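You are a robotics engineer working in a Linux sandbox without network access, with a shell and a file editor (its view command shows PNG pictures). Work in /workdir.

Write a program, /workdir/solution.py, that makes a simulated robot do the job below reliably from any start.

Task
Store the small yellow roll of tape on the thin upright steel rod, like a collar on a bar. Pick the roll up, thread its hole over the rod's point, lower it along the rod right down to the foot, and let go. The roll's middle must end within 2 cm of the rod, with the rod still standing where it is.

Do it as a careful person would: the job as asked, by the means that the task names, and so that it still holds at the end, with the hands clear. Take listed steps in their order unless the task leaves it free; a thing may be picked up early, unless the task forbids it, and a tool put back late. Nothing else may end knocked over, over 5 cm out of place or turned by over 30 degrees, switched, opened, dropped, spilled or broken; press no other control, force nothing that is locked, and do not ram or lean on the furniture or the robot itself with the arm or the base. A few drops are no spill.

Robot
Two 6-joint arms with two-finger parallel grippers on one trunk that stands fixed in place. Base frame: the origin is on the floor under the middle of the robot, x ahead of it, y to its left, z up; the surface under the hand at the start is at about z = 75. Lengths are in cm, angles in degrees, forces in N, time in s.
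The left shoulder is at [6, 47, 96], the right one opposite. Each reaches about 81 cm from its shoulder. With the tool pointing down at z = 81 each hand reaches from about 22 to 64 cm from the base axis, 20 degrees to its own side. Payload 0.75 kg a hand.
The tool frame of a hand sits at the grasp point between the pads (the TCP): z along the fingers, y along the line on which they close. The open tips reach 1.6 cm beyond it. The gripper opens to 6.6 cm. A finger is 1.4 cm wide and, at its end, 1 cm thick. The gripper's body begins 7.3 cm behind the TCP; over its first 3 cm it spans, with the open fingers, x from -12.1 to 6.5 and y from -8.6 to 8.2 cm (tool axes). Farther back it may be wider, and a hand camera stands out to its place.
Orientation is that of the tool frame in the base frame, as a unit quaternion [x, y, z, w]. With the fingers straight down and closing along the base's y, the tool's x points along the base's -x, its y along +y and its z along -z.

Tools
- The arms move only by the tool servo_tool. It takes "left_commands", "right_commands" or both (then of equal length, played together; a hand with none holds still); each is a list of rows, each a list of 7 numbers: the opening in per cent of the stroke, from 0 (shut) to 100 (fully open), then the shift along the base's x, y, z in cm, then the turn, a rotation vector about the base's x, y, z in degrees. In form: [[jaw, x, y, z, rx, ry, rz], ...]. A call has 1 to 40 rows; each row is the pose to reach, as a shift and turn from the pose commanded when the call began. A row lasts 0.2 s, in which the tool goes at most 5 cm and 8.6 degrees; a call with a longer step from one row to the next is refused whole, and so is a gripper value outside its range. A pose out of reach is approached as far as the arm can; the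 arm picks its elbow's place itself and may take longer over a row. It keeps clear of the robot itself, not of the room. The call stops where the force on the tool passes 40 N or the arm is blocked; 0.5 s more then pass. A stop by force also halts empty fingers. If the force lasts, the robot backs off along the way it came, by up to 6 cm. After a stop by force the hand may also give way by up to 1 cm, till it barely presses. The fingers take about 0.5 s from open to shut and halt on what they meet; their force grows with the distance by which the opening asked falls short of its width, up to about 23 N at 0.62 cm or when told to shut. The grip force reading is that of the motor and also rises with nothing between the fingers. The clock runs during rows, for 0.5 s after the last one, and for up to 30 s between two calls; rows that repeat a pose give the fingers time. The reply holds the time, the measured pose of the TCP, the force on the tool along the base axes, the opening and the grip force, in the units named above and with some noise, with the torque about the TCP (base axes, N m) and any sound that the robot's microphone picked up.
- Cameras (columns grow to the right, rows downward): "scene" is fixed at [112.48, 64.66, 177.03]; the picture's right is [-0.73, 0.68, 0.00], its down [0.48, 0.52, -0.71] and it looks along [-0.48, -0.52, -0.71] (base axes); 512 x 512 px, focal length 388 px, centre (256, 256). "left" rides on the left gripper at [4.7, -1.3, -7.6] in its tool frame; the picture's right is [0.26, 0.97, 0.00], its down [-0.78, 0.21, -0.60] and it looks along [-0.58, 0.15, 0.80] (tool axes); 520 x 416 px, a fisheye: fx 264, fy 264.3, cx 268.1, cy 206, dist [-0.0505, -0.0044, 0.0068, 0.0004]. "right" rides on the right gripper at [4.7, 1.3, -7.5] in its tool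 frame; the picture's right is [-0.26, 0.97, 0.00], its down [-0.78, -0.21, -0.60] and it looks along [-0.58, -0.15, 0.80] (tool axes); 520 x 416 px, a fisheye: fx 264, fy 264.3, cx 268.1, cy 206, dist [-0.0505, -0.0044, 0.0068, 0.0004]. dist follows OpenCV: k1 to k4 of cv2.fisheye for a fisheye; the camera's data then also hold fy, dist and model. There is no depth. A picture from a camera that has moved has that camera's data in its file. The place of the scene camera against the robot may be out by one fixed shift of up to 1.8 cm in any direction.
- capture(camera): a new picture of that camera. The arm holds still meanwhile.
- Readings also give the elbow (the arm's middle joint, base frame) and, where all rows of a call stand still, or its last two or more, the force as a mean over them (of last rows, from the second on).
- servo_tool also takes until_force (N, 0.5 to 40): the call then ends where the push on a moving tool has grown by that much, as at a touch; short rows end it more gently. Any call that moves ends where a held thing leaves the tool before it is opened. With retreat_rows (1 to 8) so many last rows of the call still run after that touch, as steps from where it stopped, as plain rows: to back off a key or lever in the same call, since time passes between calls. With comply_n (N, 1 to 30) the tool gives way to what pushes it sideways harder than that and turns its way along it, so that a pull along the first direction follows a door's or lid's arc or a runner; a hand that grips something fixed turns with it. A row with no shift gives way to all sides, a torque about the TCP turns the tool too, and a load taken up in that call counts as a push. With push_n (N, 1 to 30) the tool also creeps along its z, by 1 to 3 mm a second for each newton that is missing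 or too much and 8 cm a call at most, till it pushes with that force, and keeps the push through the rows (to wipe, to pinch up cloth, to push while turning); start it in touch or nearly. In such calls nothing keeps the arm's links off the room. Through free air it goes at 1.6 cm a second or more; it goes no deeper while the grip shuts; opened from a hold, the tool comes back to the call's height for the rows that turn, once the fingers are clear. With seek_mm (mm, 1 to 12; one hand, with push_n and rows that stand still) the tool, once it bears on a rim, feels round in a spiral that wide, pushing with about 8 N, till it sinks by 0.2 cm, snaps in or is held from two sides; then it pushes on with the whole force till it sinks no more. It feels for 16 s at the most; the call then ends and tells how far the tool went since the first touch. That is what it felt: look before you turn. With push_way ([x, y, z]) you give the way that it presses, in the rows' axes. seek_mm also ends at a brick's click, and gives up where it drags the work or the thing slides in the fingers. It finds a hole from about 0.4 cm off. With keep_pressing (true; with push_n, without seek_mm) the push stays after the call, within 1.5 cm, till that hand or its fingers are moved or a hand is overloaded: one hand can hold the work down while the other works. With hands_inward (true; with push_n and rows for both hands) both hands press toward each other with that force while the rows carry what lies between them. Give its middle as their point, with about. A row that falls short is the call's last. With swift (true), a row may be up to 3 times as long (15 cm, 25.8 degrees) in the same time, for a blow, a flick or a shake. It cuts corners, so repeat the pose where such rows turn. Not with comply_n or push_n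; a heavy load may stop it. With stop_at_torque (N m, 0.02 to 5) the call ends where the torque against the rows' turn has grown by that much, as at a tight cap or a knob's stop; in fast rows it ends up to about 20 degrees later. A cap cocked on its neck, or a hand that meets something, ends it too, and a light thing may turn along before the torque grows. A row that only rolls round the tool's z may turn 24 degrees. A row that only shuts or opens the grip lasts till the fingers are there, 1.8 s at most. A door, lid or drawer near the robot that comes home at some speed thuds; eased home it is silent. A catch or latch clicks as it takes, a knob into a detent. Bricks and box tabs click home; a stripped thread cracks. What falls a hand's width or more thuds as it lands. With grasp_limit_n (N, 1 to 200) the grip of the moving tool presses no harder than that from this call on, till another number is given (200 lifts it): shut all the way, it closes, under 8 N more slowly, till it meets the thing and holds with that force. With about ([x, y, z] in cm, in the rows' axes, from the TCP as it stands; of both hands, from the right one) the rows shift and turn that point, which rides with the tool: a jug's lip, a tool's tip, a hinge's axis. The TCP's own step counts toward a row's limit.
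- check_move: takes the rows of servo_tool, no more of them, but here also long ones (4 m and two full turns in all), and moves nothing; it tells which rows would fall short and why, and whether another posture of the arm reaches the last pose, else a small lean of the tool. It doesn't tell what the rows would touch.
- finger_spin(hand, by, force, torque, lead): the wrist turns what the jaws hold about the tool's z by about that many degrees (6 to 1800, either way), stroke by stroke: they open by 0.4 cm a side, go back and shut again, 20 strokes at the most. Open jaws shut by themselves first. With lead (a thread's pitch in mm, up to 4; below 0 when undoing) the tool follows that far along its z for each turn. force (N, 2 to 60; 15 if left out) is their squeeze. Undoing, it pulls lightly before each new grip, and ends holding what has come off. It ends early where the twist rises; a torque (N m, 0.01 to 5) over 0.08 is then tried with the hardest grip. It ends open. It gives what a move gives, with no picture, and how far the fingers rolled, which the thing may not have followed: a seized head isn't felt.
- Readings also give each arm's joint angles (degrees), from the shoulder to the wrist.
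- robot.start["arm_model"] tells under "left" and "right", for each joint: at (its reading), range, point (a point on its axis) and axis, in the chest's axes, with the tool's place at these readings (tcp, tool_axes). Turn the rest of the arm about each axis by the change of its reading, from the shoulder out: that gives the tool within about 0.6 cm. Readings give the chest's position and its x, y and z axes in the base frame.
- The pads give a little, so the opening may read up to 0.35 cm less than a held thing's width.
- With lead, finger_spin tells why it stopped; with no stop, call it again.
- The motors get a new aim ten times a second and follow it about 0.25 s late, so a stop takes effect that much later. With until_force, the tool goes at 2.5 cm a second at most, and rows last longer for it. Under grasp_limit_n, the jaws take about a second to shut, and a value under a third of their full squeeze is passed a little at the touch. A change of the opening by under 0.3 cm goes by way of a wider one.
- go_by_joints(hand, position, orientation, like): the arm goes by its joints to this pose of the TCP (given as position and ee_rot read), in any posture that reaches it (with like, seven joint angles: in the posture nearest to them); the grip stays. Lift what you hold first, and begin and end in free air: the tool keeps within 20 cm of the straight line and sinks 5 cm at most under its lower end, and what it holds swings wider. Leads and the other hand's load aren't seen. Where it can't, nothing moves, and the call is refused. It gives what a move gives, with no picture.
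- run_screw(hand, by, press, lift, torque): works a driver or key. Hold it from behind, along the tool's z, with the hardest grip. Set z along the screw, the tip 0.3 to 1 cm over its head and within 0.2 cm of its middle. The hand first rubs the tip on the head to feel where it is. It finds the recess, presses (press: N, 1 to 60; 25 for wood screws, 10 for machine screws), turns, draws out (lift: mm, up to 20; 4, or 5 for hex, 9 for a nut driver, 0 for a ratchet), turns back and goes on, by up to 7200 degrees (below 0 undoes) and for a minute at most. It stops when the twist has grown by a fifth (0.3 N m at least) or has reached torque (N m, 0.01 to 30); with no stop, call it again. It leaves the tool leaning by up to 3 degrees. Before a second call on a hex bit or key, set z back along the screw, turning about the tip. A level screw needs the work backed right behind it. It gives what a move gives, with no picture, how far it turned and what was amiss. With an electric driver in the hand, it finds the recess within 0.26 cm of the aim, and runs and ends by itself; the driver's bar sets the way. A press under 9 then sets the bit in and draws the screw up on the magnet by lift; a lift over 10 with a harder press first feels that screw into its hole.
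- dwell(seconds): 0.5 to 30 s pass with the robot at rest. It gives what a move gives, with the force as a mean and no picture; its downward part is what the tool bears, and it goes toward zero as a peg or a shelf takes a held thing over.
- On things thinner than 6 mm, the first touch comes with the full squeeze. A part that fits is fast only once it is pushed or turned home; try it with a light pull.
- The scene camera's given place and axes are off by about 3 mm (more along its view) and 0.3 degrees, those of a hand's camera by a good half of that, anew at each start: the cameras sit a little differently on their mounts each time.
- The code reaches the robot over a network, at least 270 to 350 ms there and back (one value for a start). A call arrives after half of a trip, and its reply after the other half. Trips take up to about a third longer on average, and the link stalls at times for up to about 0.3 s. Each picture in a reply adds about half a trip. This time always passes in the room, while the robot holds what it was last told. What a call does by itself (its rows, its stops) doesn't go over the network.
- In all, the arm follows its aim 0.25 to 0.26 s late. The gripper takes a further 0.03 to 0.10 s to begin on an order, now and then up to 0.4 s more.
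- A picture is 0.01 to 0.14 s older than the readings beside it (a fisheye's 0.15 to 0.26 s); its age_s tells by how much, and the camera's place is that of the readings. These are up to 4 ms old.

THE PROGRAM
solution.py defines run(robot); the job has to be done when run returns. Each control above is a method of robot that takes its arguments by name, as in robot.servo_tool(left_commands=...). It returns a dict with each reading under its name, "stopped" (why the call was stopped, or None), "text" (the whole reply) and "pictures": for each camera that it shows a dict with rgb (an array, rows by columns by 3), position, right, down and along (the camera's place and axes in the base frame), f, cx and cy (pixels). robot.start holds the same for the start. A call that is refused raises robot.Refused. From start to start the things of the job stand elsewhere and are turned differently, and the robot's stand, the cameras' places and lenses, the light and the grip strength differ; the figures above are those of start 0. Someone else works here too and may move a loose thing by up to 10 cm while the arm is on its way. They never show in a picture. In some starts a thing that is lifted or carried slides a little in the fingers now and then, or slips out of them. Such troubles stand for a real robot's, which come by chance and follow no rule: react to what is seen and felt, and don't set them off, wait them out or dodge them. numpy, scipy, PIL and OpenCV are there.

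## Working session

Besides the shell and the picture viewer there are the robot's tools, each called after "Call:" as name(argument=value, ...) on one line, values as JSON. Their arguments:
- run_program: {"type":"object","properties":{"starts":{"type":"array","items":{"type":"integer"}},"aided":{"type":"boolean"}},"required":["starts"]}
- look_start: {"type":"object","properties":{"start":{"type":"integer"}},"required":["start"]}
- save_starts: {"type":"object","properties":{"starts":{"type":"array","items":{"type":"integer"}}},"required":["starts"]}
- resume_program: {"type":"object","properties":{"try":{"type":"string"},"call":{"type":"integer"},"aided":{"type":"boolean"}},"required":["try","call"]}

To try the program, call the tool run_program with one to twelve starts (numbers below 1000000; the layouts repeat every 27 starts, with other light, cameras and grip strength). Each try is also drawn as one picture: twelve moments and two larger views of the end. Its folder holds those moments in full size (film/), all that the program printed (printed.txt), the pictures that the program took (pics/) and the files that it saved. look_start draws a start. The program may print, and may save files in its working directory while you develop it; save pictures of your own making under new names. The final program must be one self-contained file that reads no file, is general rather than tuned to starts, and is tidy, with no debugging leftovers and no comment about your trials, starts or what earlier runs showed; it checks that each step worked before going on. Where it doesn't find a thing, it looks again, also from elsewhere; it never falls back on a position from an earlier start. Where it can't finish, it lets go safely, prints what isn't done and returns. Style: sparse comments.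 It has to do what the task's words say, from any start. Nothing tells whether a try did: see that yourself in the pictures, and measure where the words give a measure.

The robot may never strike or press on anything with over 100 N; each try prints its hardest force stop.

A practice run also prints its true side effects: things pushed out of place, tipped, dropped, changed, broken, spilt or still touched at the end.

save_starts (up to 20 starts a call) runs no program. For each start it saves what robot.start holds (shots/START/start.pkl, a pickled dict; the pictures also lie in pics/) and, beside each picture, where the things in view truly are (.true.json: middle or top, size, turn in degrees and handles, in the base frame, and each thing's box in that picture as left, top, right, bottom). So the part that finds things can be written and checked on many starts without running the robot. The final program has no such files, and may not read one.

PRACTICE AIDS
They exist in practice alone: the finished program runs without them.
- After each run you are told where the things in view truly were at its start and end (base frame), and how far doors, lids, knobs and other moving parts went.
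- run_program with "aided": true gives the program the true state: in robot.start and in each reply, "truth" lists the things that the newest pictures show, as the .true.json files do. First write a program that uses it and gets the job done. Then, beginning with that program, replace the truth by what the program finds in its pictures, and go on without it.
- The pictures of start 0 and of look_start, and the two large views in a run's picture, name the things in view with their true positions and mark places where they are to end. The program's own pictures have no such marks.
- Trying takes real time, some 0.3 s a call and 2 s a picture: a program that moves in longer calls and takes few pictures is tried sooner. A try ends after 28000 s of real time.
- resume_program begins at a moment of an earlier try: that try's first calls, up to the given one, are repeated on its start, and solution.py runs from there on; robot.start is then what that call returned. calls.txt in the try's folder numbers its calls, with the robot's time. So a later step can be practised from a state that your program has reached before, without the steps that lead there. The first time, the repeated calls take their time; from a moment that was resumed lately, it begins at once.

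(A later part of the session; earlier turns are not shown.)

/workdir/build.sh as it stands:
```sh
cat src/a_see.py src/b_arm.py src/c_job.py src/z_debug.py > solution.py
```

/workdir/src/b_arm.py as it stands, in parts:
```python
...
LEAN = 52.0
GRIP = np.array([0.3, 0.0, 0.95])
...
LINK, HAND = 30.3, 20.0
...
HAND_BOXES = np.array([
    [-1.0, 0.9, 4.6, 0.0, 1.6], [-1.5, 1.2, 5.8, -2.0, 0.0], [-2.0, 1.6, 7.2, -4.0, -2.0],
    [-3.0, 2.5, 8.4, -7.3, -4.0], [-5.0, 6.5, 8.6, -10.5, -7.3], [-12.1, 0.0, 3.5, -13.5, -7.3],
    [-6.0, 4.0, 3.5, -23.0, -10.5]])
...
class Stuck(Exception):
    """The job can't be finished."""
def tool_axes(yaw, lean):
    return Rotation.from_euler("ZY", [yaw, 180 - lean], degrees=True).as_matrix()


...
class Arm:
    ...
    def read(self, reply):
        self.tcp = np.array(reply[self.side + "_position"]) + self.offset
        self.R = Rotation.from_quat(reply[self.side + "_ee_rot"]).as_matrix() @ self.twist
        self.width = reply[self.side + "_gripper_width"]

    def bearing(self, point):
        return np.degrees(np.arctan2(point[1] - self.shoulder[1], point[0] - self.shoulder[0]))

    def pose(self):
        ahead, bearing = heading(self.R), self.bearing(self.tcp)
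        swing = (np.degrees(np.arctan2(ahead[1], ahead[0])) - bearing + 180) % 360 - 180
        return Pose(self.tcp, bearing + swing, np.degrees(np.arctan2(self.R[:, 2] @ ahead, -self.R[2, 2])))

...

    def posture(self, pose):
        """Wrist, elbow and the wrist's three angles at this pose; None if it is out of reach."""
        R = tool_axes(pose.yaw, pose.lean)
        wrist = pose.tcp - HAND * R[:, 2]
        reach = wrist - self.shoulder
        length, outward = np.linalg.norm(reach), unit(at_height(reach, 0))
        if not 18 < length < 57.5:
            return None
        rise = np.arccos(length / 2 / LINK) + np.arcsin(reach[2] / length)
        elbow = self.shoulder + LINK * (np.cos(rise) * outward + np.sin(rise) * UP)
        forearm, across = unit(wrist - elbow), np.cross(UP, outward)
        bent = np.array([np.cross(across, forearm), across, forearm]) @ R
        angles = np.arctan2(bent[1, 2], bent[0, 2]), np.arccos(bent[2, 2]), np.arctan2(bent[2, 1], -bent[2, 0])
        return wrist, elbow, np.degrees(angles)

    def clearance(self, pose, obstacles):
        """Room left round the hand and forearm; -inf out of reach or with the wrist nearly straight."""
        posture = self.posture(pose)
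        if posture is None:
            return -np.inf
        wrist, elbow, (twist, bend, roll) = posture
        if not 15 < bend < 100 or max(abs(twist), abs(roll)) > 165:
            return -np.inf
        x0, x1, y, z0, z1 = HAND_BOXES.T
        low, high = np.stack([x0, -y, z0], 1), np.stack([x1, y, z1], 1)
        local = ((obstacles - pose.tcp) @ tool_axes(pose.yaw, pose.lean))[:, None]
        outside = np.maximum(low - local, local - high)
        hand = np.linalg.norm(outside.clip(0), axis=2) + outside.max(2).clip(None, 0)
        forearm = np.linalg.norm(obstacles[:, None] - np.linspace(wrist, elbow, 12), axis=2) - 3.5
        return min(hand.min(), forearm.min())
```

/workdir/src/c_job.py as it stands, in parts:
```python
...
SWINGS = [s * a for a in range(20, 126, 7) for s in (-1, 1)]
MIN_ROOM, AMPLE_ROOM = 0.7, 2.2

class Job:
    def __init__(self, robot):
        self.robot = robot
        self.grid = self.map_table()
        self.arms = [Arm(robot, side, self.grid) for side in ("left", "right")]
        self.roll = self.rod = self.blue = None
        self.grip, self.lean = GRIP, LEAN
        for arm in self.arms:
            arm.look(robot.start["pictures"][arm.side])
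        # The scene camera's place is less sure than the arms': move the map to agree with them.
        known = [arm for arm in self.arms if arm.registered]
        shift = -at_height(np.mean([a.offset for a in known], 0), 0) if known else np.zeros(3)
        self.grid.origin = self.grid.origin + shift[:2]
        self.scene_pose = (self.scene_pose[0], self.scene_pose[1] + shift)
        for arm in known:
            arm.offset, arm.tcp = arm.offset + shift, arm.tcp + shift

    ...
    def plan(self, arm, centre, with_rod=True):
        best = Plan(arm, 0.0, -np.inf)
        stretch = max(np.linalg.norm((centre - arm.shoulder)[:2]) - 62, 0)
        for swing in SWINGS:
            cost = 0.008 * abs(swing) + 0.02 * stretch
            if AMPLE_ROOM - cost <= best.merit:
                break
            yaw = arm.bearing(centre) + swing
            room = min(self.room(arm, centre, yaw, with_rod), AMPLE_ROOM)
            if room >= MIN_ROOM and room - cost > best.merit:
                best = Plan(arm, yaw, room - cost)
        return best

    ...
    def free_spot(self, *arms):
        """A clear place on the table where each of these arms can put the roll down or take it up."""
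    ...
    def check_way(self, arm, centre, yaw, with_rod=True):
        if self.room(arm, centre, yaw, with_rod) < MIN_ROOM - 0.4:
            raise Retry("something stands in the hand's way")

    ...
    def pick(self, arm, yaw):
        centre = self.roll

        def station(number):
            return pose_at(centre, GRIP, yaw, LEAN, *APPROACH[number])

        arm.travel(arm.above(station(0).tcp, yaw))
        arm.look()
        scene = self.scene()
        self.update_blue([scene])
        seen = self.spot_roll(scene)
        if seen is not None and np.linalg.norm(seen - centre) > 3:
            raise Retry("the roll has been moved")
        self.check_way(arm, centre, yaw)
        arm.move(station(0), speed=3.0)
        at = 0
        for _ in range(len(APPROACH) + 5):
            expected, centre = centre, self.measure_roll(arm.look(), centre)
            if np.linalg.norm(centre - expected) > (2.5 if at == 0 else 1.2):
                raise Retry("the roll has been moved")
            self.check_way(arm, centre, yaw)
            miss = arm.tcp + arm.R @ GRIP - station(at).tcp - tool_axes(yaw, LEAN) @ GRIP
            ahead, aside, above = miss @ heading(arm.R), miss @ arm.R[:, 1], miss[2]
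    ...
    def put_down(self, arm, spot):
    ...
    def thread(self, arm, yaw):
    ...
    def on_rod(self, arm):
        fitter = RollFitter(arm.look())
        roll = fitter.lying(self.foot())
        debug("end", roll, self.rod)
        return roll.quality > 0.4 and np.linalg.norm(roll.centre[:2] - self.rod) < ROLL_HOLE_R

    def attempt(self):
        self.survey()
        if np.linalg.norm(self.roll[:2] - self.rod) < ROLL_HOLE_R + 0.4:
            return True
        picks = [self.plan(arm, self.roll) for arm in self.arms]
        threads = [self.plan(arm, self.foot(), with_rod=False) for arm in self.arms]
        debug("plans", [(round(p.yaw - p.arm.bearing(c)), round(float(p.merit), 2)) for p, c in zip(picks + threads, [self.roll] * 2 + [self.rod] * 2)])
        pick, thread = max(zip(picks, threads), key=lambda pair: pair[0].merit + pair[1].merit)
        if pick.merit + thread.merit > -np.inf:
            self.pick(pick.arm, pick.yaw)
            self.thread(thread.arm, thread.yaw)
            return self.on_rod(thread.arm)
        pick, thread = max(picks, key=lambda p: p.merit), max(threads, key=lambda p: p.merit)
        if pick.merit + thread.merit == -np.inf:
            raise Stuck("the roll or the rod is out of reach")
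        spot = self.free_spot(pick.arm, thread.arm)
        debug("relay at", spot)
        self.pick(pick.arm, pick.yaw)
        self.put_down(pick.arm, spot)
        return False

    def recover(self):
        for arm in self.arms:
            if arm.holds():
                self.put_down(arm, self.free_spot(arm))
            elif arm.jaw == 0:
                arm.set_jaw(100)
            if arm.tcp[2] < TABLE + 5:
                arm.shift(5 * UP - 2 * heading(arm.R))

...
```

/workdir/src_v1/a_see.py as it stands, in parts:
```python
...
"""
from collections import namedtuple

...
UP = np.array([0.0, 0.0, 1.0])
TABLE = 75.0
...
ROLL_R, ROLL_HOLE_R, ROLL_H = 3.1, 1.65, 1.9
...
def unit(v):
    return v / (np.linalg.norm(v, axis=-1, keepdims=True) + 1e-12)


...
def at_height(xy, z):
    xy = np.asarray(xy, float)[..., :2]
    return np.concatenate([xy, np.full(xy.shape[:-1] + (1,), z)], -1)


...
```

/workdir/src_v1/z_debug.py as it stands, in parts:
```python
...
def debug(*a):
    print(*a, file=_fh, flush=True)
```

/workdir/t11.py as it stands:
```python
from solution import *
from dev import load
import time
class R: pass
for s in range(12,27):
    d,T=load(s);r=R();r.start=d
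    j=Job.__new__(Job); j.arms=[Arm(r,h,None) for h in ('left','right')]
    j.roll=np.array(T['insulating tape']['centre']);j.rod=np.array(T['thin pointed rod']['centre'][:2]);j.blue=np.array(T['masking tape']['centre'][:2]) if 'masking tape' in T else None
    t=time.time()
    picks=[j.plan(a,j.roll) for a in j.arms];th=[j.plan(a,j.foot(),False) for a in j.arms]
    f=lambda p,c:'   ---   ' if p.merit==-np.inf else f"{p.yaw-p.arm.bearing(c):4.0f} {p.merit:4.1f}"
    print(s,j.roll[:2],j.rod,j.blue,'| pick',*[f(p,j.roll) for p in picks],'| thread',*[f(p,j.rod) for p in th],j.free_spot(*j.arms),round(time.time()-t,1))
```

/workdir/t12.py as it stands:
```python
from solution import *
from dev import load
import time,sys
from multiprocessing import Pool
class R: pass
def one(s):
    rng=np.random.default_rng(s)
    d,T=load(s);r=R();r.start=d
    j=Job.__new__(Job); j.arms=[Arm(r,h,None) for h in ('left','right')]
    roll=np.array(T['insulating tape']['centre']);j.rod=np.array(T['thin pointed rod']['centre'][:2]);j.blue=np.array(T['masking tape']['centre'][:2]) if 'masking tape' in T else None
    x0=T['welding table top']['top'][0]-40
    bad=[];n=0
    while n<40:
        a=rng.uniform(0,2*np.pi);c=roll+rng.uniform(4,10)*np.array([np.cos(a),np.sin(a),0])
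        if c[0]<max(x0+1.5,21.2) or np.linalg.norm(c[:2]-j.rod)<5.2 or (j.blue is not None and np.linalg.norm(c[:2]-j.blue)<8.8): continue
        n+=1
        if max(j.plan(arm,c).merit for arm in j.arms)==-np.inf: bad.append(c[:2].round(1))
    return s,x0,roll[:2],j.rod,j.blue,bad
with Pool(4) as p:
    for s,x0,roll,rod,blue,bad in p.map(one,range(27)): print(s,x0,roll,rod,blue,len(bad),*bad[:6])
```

```bash
cd /workdir && python - <<'EOF'
p='src/b_arm.py';s=open(p).read()
old=s[s.index("    def posture(self, pose):"):s.index("        x0, x1, y, z0, z1 = HAND_BOXES.T")]
new='''    def clearance(self, pose, obstacles):
        """Room left round the hand and forearm, and before the joints' limits (5 degrees count as 1 cm)."""
        R = tool_axes(pose.yaw, pose.lean)
        wrist = pose.tcp - HAND * R[:, 2]
        reach = wrist - self.shoulder
        length, outward = np.linalg.norm(reach), unit(at_height(reach, 0))
        if not 17 < length < 59:
            return -np.inf
        rise = np.arccos(length / 2 / LINK) + np.arcsin(reach[2] / length)
        elbow = self.shoulder + LINK * (np.cos(rise) * outward + np.sin(rise) * UP)
        forearm, across = unit(wrist - elbow), np.cross(UP, outward)
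        bent = np.array([np.cross(across, forearm), across, forearm]) @ R
        twist, bend, roll = np.degrees([np.arctan2(bent[1, 2], bent[0, 2]), np.arccos(bent[2, 2]),
                                        np.arctan2(bent[2, 1], -bent[2, 0])])
        joints = min(length - 17, 58.5 - length, min(bend - 10, 106 - bend, 170 - max(abs(twist), abs(roll))) / 5)
'''
s=s.replace(old,new).replace("((obstacles - pose.tcp) @ tool_axes(pose.yaw, pose.lean))","((obstacles - pose.tcp) @ R)").replace("return min(hand.min(), forearm.min())","return min(hand.min(), forearm.min(), joints)")
open(p,'w').write(s)
p='src/c_job.py';s=open(p).read()
s=s.replace("""        if self.room(arm, centre, yaw, with_rod) < MIN_ROOM - 0.4:""","""        if self.room(arm, centre, yaw, with_rod) < MIN_ROOM - 0.5:""")
s=s.replace("""            self.check_way(arm, centre, yaw)
            miss =""","""            self.check_way(arm, at_height(centre, TABLE + ROLL_H / 2), yaw)
            miss =""")
s=s.replace("""            yaw = arm.bearing(centre) + swing
            room =""","""            yaw = arm.bearing(centre) + swing
            cost += sum(0.6 for a, c, y in self.tried if a is arm and abs(y - yaw) < 12 and np.linalg.norm(c - centre) < 1.5)
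            room =""")
s=s.replace("""        self.grip, self.lean = GRIP, LEAN
        for arm in self.arms:""","""        self.grip, self.lean = GRIP, LEAN
        self.tried = []
        for arm in self.arms:""")
s=s.replace("""        centre = self.roll

        def station""","""        centre = self.roll
        self.tried.append((arm, centre, yaw))

        def station""")
old=s[s.index("        pick, thread = max(zip(picks, threads)"):s.index("    def recover")]
new='''        pick, thread = max(itertools.product(picks, threads), key=lambda pair: (
            pair[0].merit + pair[1].merit - RELAY_COST * (pair[0].arm is not pair[1].arm)))
        if pick.merit + thread.merit == -np.inf:
            raise Stuck("the roll or the rod is out of reach")
        if pick.arm is thread.arm:
            self.pick(pick.arm, pick.yaw)
            self.thread(thread.arm, thread.yaw)
            return self.on_rod(thread.arm)
        spot = self.free_spot(pick.arm, thread.arm)
        debug("relay at", spot)
        self.pick(pick.arm, pick.yaw)
        self.put_down(pick.arm, spot)
        return False

'''
s=s.replace(old,new).replace("MIN_ROOM, AMPLE_ROOM = 0.7, 2.2","MIN_ROOM, AMPLE_ROOM, RELAY_COST = 0.7, 2.2, 0.8")
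open(p,'w').write(s)
p='src/a_see.py';s=open(p).read()
s=s.replace("from collections import namedtuple","import itertools\nfrom collections import namedtuple")
open(p,'w').write(s)
EOF
sh build.sh; sed -i 's/range(12,27)/range(27)/; s/j=Job.__new__(Job);/j=Job.__new__(Job); j.tried=[];/' t11.py t12.py; python t11.py
```

```text
0 [ 38.8 -26.1] [50.5 13.7] [ 56.  -33.7] | pick    ---      48  1.8 | thread  -20  2.0    ---    [41.    0.   75.95] 0.5
1 [ 37.  -28.5] [41.8  5.9] [ 51.  -38.7] | pick    ---     -90  1.5 | thread  -20  2.0  -27  1.9 [ 41.   -12.    75.95] 0.6
2 [31.4 15.5] [41.7 15. ] [51.  -8.3] | pick  -41  1.9   20  1.9 | thread   20  2.0    ---    [38.    3.   75.95] 0.8
3 [25.2 -7.3] [58.  16.2] [ 41.3 -17.5] | pick  -62  1.7    ---    | thread  -20  2.0    ---    [41.    3.   75.95] 0.5
4 [22.4 -2. ] [55.  21.1] [ 51.  -20.3] | pick  -83  0.9   90  1.0 | thread  -20  2.0    ---    [41.    0.   75.95] 0.6
5 [31.1 10.3] [50.4  7.9] [46.  -2.8] | pick  -34  1.9   20  1.4 | thread  -27  2.0    ---    [38.   12.   75.95] 10.6
6 [45.6 -6.8] [48.5  7.9] [ 51.  -29.7] | pick   27  1.9  -20  2.0 | thread  -20  2.0  -20  1.5 [41.   -6.   75.95] 0.5
7 [29.1 -6.6] [54.7 24.5] [ 51.5 -26.8] | pick  -27  2.0   34  1.9 | thread  -20  2.0    ---    [41.    0.   75.95] 0.3
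8 [45.  -3.1] [57.9 16.8] None | pick  -27  2.0  -20  2.0 | thread  -20  2.0    ---    [41.    0.   75.95] 0.2
9 [39.8  7. ] [63.2 13.6] [56.  -8.7] | pick  -20  2.0   27  1.9 | thread  -27  1.9    ---    [41.    6.   75.95] 0.4
10 [40.   2.1] [40.6 28.6] [ 49.4 -22. ] | pick  -20  2.0  -20  2.0 | thread  -41  1.9    ---    [41.    0.   75.95] 0.3
11 [ 35.  -18.3] [47.9 16.7] [ 51.5 -29.2] | pick    ---      41  1.9 | thread  -20  2.0    ---    [41.    0.   75.95] 0.5
12 [24.8 10.7] [39.4  9.5] [46.5 -9.2] | pick  -62  1.0   48  0.7 | thread  -20  2.0  -27  1.9 [38.    0.   75.95] 8.8
13 [32.4 -9.4] [47.9 10.1] [ 40.5 -26.5] | pick  -20  2.0    ---    | thread  -20  2.0    ---    [41.   -6.   75.95] 0.4
14 [22.8 -9.8] [51.6 12. ] [ 41.2 -22. ] | pick    ---      90  1.3 | thread  -20  2.0    ---    [41.    0.   75.95] 0.5
15 [43.2  2.2] [36.8 17.1] [ 46.  -14.8] | pick   41  1.9  -27  2.0 | thread  -34  1.9    ---    [41.    3.   75.95] 0.4
16 [ 25.7 -13.4] [44.5 17.7] [ 51.  -32.2] | pick  -41  0.9   69  1.6 | thread  -20  2.0    ---    [41.    0.   75.95] 0.5
17 [32.9  4.2] [48.3  5.8] [ 51.5 -17.2] | pick  -20  2.0   20  2.0 | thread  -20  2.0  -20  1.9 [38.   -3.   75.95] 0.2
18 [42.2 14.3] [52.6 18.5] [51.  -8.2] | pick  -27  2.0    ---    | thread  -20  2.0    ---    [41.    9.   75.95] 0.4
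19 [ 30.4 -18.8] [47.2  3.2] [ 58.8 -27. ] | pick  -20  1.0   55  1.8 | thread  -20  2.0  -27  1.9 [ 41.   -12.    75.95] 0.4
20 [ 25.1 -20.7] [51.3 28.1] [ 51.  -38.6] | pick    ---      76  1.6 | thread  -20  2.0    ---    [41.    0.   75.95] 0.4
21 [ 48.5 -23.6] [55.3 27.3] [ 51.  -34.9] | pick    ---     -62  1.7 | thread  -20  2.0    ---    [41.    0.   75.95] 0.4
22 [ 31.2 -11.1] [63.8 22.3] [ 56. -15.] | pick  -27  2.0   34  1.9 | thread  -20  2.0    ---    [41.    0.   75.95] 0.3
23 [33.  16.7] [51.9 20.5] [ 51.  -10.1] | pick  -41  1.9   20  1.7 | thread  -20  2.0    ---    [41.    6.   75.95] 0.4
24 [25.1  3.3] [41.6 19.5] [ 40.7 -17. ] | pick  -83  1.1   62  1.7 | thread  -27  2.0    ---    [41.    3.   75.95] 0.6
25 [25.4 -0.7] [41.8  2.1] [ 51.5 -23.8] | pick  -55  1.4   62  1.7 | thread  -20  2.0  -20  2.0 [56.    0.   75.95] 10.2
26 [ 43.8 -23.9] [51.1 33.5] None | pick    ---     -34  1.9 | thread  -27  2.0    ---    [41.    0.   75.95] 0.4
```

Call:
run_program(starts=[14,15,16,17,19,20,21,22,23,24,25,26])

```text
start 14: the program ran to its end; ended at 108 s after 57 calls; force stops 0; side effects: none; picture: runs/008_start14/film.png
truly, at the start (base frame, cm): insulating tape middle [22.8, -9.8, 75.9], turned 99.0 degrees; welding table top top [60.0, 0.0, 75.0], turned -90.0 degrees; masking tape middle [41.2, -22.0, 76.2], turned -90.0 degrees; thin pointed rod middle [51.6, 12.0, 81.9], turned -90.0 degrees; gas nozzle middle [77.4, -20.9, 76.1], turned -19.0 degrees
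truly, at the end (base frame, cm): insulating tape middle [51.6, 12.0, 76.7], turned 144.0 degrees; welding table top top [60.0, 0.0, 75.0], turned -90.0 degrees; masking tape middle [41.2, -22.0, 76.2], turned -90.0 degrees
trying again: the roll has been moved
done: the roll lies on the rod's foot

start 15: the program ran to its end; ended at 90 s after 49 calls; force stops 0; side effects: none; picture: runs/008_start15/film.png
truly, at the start (base frame, cm): insulating tape middle [43.2, 2.2, 75.9], turned -80.0 degrees; welding table top top [55.0, 0.0, 75.0], turned -90.0 degrees; thin pointed rod middle [36.8, 17.1, 81.9], turned -90.0 degrees; masking tape middle [46.0, -14.8, 76.2], turned -90.0 degrees
truly, at the end (base frame, cm): insulating tape middle [37.0, 17.1, 76.7], turned -150.0 degrees; welding table top top [55.0, 0.0, 75.0], turned -90.0 degrees; thin pointed rod middle [36.8, 17.1, 81.8], turned -90.0 degrees; masking tape middle [46.0, -14.8, 76.2], turned -90.0 degrees
done: the roll lies on the rod's foot

start 16: the program ran to its end; ended at 193 s after 103 calls; force stops 0; side effects: none; picture: runs/008_start16/film.png
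truly, at the start (base frame, cm): insulating tape middle [25.7, -13.4, 75.9], turned -162.0 degrees; welding table top top [60.0, 0.0, 75.0], turned -90.0 degrees; masking tape middle [51.0, -32.2, 76.2], turned -90.0 degrees; thin pointed rod middle [44.5, 17.7, 81.9], turned -90.0 degrees; gas nozzle middle [77.4, -20.9, 76.1], turned -19.0 degrees
truly, at the end (base frame, cm): insulating tape middle [44.9, 17.3, 76.7], turned 9.0 degrees; welding table top top [60.0, 0.0, 75.0], turned -90.0 degrees; masking tape middle [51.0, -32.2, 76.2], turned -90.0 degrees; thin pointed rod middle [44.5, 17.7, 81.8], turned -90.0 degrees
trying again: the left arm was stopped: stopped in row 9 (left hand): the held thing left the tool; the commanded pose is now the measured one
done: the roll lies on the rod's foot

start 17: the program ran to its end; ended at 112 s after 60 calls; force stops 0; side effects: none; picture: runs/008_start17/film.png
truly, at the start (base frame, cm): insulating tape middle [32.9, 4.2, 75.9], turned -85.0 degrees; welding table top top [60.0, 0.0, 75.0], turned -90.0 degrees; thin pointed rod middle [48.3, 5.8, 81.9], turned -90.0 degrees; masking tape middle [51.5, -17.2, 76.2], turned -90.0 degrees
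truly, at the end (base frame, cm): insulating tape middle [48.4, 5.8, 76.7], turned -87.0 degrees; welding table top top [60.0, 0.0, 75.0], turned -90.0 degrees; masking tape middle [51.5, -17.2, 76.2], turned -90.0 degrees
trying again: the roll has been moved
done: the roll lies on the rod's foot

start 19: the program ran to its end; ended at 96 s after 49 calls; force stops 0; side effects: none; picture: runs/008_start19/film.png
truly, at the start (base frame, cm): insulating tape middle [30.4, -18.8, 75.9], turned -7.0 degrees; welding table top top [60.0, -5.0, 75.0], turned -90.0 degrees; thin pointed rod middle [47.2, 3.2, 81.9], turned -90.0 degrees; masking tape middle [58.8, -27.0, 76.2], turned -90.0 degrees; gas nozzle middle [77.4, -25.9, 76.1], turned -19.0 degrees
truly, at the end (base frame, cm): insulating tape middle [47.2, 3.2, 76.7], turned -86.0 degrees; welding table top top [60.0, -5.0, 75.0], turned -90.0 degrees; masking tape middle [58.8, -27.0, 76.2], turned -90.0 degrees
done: the roll lies on the rod's foot

start 20: the program ran to its end; ended at 151 s after 82 calls; force stops 0; side effects: none; picture: runs/008_start20/film.png
truly, at the start (base frame, cm): insulating tape middle [25.1, -20.7, 75.9], turned -169.0 degrees; welding table top top [60.0, 0.0, 75.0], turned -90.0 degrees; thin pointed rod middle [51.3, 28.1, 81.9], turned -90.0 degrees; masking tape middle [51.0, -38.6, 76.2], turned -90.0 degrees
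truly, at the end (base frame, cm): insulating tape middle [51.6, 27.7, 76.7], turned 123.0 degrees; welding table top top [60.0, 0.0, 75.0], turned -90.0 degrees; masking tape middle [51.0, -38.6, 76.2], turned -90.0 degrees; thin pointed rod middle [51.3, 28.1, 81.8], turned -90.0 degrees
done: the roll lies on the rod's foot

start 21: the program ran to its end; ended at 152 s after 81 calls; force stops 0; side effects: none; picture: runs/008_start21/film.png
truly, at the start (base frame, cm): insulating tape middle [48.5, -23.6, 75.9], turned 84.0 degrees; welding table top top [60.0, 0.0, 75.0], turned -90.0 degrees; thin pointed rod middle [55.3, 27.3, 81.9], turned -90.0 degrees; masking tape middle [51.0, -34.9, 76.2], turned -90.0 degrees
truly, at the end (base frame, cm): insulating tape middle [55.3, 27.1, 76.7], turned -178.0 degrees; welding table top top [60.0, 0.0, 75.0], turned -90.0 degrees; masking tape middle [51.0, -34.9, 76.2], turned -90.0 degrees; thin pointed rod middle [55.3, 27.3, 81.8], turned -90.0 degrees
done: the roll lies on the rod's foot

start 22: the program ran to its end; ended at 89 s after 47 calls; force stops 0; side effects: none; picture: runs/008_start22/film.png
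truly, at the start (base frame, cm): insulating tape middle [31.2, -11.1, 75.9], turned 4.0 degrees; welding table top top [65.0, 0.0, 75.0], turned -90.0 degrees; thin pointed rod middle [63.8, 22.3, 81.9], turned -90.0 degrees; masking tape middle [56.0, -15.0, 76.2], turned -90.0 degrees
truly, at the end (base frame, cm): insulating tape middle [64.0, 22.1, 76.7], turned 52.0 degrees; welding table top top [65.0, 0.0, 75.0], turned -90.0 degrees
done: the roll lies on the rod's foot

start 23: the program ran to its end; ended at 114 s after 60 calls; force stops 0; side effects: none; picture: runs/008_start23/film.png
truly, at the start (base frame, cm): insulating tape middle [33.0, 16.7, 75.9], turned 41.0 degrees; welding table top top [60.0, -5.0, 75.0], turned -90.0 degrees; masking tape middle [51.0, -10.1, 76.2], turned -90.0 degrees; thin pointed rod middle [51.9, 20.5, 81.9], turned -90.0 degrees
truly, at the end (base frame, cm): insulating tape middle [52.0, 20.3, 76.7], turned 87.0 degrees; welding table top top [60.0, -5.0, 75.0], turned -90.0 degrees; thin pointed rod middle [51.9, 20.5, 81.8], turned -90.0 degrees
trying again: the roll has been moved
done: the roll lies on the rod's foot

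start 24: the program ran to its end; ended at 116 s after 59 calls; force stops 0; side effects: none; picture: runs/008_start24/film.png
truly, at the start (base frame, cm): insulating tape middle [25.1, 3.3, 75.9], turned 71.0 degrees; welding table top top [60.0, 5.0, 75.0], turned -90.0 degrees; masking tape middle [40.7, -17.0, 76.2], turned -90.0 degrees; thin pointed rod middle [41.6, 19.5, 81.9], turned -90.0 degrees
truly, at the end (base frame, cm): insulating tape middle [41.6, 19.6, 76.7], turned 130.0 degrees; welding table top top [60.0, 5.0, 75.0], turned -90.0 degrees; thin pointed rod middle [41.6, 19.5, 81.8], turned -90.0 degrees; masking tape middle [40.7, -17.0, 76.2], turned -90.0 degrees
trying again: the roll has been moved
done: the roll lies on the rod's foot

start 25: the program ran to its end; ended at 118 s after 59 calls; force stops 0; side effects: none; picture: runs/008_start25/film.png
truly, at the start (base frame, cm): insulating tape middle [25.4, -0.7, 75.9], turned 165.0 degrees; welding table top top [60.0, -20.0, 75.0], turned -90.0 degrees; masking tape middle [51.5, -23.8, 76.2], turned -90.0 degrees; thin pointed rod middle [41.8, 2.1, 81.9], turned -90.0 degrees
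truly, at the end (base frame, cm): insulating tape middle [42.2, 2.0, 76.7], turned 100.0 degrees; welding table top top [60.0, -20.0, 75.0], turned -90.0 degrees; masking tape middle [51.5, -23.8, 76.2], turned -90.0 degrees
trying again: the roll has been moved
done: the roll lies on the rod's foot

start 26: the program ran to its end; ended at 177 s after 95 calls; force stops 0; side effects: none; picture: runs/008_start26/film.png
truly, at the start (base frame, cm): insulating tape middle [43.8, -23.9, 75.9], turned 106.0 degrees; welding table top top [65.0, 5.0, 75.0], turned -90.0 degrees; thin pointed rod middle [51.1, 33.5, 81.9], turned -90.0 degrees
truly, at the end (base frame, cm): insulating tape middle [51.5, 33.5, 76.7], turned 140.0 degrees; welding table top top [65.0, 5.0, 75.0], turned -90.0 degrees; thin pointed rod middle [51.1, 33.5, 81.8], turned -90.0 degrees; masking tape middle [56.0, -30.1, 76.2], turned -90.0 degrees
trying again: the roll has been moved
done: the roll lies on the rod's foot
```

```bash
cd /workdir; grep -n -B12 -A16 RETRY runs/008_start16/debug.txt | cut -c1-200; cat runs/008_start16/printed.txt
```

```text
75-  look left reg=False twist=[-3.13 -0.58 -8.33] offset=[1.47 1.02 0.72] fix=[ 0.1   0.16 -0.11] tcp=[39.54  1.06 77.45]
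76-  roll [40.86  0.11 76.07] 1.0
77-station 3 miss -0.06 0.06 0.02
78-  move left t=99.7 to=[40.39  0.42 76.89] miss=[-0.09 -0.   -0.08] turn=[-0.04  0.05  0.03] w=6.6 F=[-8.4, 13.5, 8.2] q=[  62.   46.    0.   98. -122.   22.  134.]
79-  look left reg=False twist=[-3.13 -0.58 -8.33] offset=[1.47 1.02 0.72] fix=[ 0.1   0.16 -0.11] tcp=[40.33  0.45 76.76]
80-  roll [40.82  0.1  76.07] 1.0
81-station 4 miss -0.03 0.02 -0.13
82-  move left t=102.5 to=[40.33  0.45 76.76] miss=[ 0.05 -0.08  0.06] turn=[-0.01  0.11  0.02] w=6.0 F=[-5.9, 10.5, 6.2] q=[  62.   46.    0.   98. -122.   22.  134.]
83-  move left t=105.3 to=[40.38  0.36 81.82] miss=[-0.17  0.16 -1.86] turn=[-0.31  1.42  0.61] w=5.86 F=[7.8, -13.0, -10.1] q=[  62.   40.    0.   99. -109.   20.  120.]
84-  look left reg=True twist=[-2.69 -0.15 -8.48] offset=[1.58 1.22 0.59] fix=[ 0.1   0.16 -0.11] tcp=[40.35  0.78 79.77]
85-  hold [1.04 0.01 1.75] 51.7 0.94
86-  move left t=109.6 to=[40.35  0.78 99.  ] miss=[ 0.27 -0.62 -0.34] turn=[-0.32  0.5   0.35] w=0.02 F=[0.1, 2.4, 0.3] q=[ 62.  21.   0.  90. -42.  29.  48.]
87:RETRY the left arm was stopped: stopped in row 9 (left hand): the held thing left the tool; the commanded pose is now the measured one
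88-  move left t=111.8 to=[40.62  0.16 98.66] miss=[ 0.03 -0.07  0.07] turn=[ 0.22 -0.28  0.05] w=6.56 F=[1.5, -1.5, 1.1] q=[ 62.  21.   0.  90. -42.  29.  48.]
89-  move left t=115.7 to=[ 28.  40. 104.] miss=[ 0.19 -0.26  1.13] turn=[ 0.36 -0.51 -0.29] w=6.56 F=[8.9, -6.0, 6.1] q=[ 22. -50.   0. 138.   1.  57.  -6.]
90-  look left reg=True twist=[ 2.61  1.28 -7.05] offset=[-0.33 -0.33  0.47] fix=[ 0.09  0.16 -0.11] tcp=[ 26.3   38.23 104.92]
91-  look right reg=True twist=[ 3.28  1.28 -1.48] offset=[-0.06 -0.58 -0.05] fix=[-0.08 -0.05  0.03] tcp=[ 28.65 -41.82 105.24]
92-survey rod [44.22 17.53] [0.95 0.97 0.76] roll [42.4  -4.22 75.95] blue [ 50.8 -32.4]
93-plans [(20, 1.97), (-20, 2.04), (-20, 2.04), (-59, -inf)]
94-  move left t=125.1 to=[36.17  0.08 98.  ] miss=[-0.42  0.64 -0.61] turn=[-0.53  0.33  0.04] w=6.56 F=[-7.9, 17.7, -4.0] q=[ 64.  21.   0.  87. -28.  45.  38.]
95-  look left reg=True twist=[ 0.52  2.91 -7.79] offset=[0.3  0.96 0.07] fix=[ 0.09  0.16 -0.11] tcp=[36.42  2.02 96.95]
96-  move left t=128.8 to=[36.17  0.08 84.77] miss=[ 0.11 -0.52  0.58] turn=[ 0.51 -0.4  -0.24] w=6.56 F=[3.3, -4.0, 4.6] q=[  67.   33.    0.  102. -102.   27.  116.]
97-  look left reg=True twist=[-3.15  0.33 -8.32] offset=[1.51 1.24 0.52] fix=[ 0.09  0.16 -0.11] tcp=[37.51 -0.13 85.74]
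98-  roll [42.7  -3.87 76.11] 1.0
99-station 0 miss 1.22 0.14 0.84
100-  move left t=132.4 to=[38.45 -0.94 79.93] miss=[-0.26  0.47 -0.58] turn=[-0.48  0.43  0.7 ] w=6.56 F=[-7.7, 12.6, 6.7] q=[  65.   41.    0.  100. -114.   23.  126.]
101-  look left reg=True twist=[-3.06 -0.24 -8.46] offset=[1.53 1.08 0.68] fix=[ 0.09  0.16 -0.11] tcp=[38.27 -0.62 79.44]
102-  roll [42.69 -3.93 76.07] 1.0
103-station 1 miss -0.35 0.22 -0.45
trying again: the left arm was stopped: stopped in row 9 (left hand): the held thing left the tool; the commanded pose is now the measured one
done: the roll lies on the rod's foot
```

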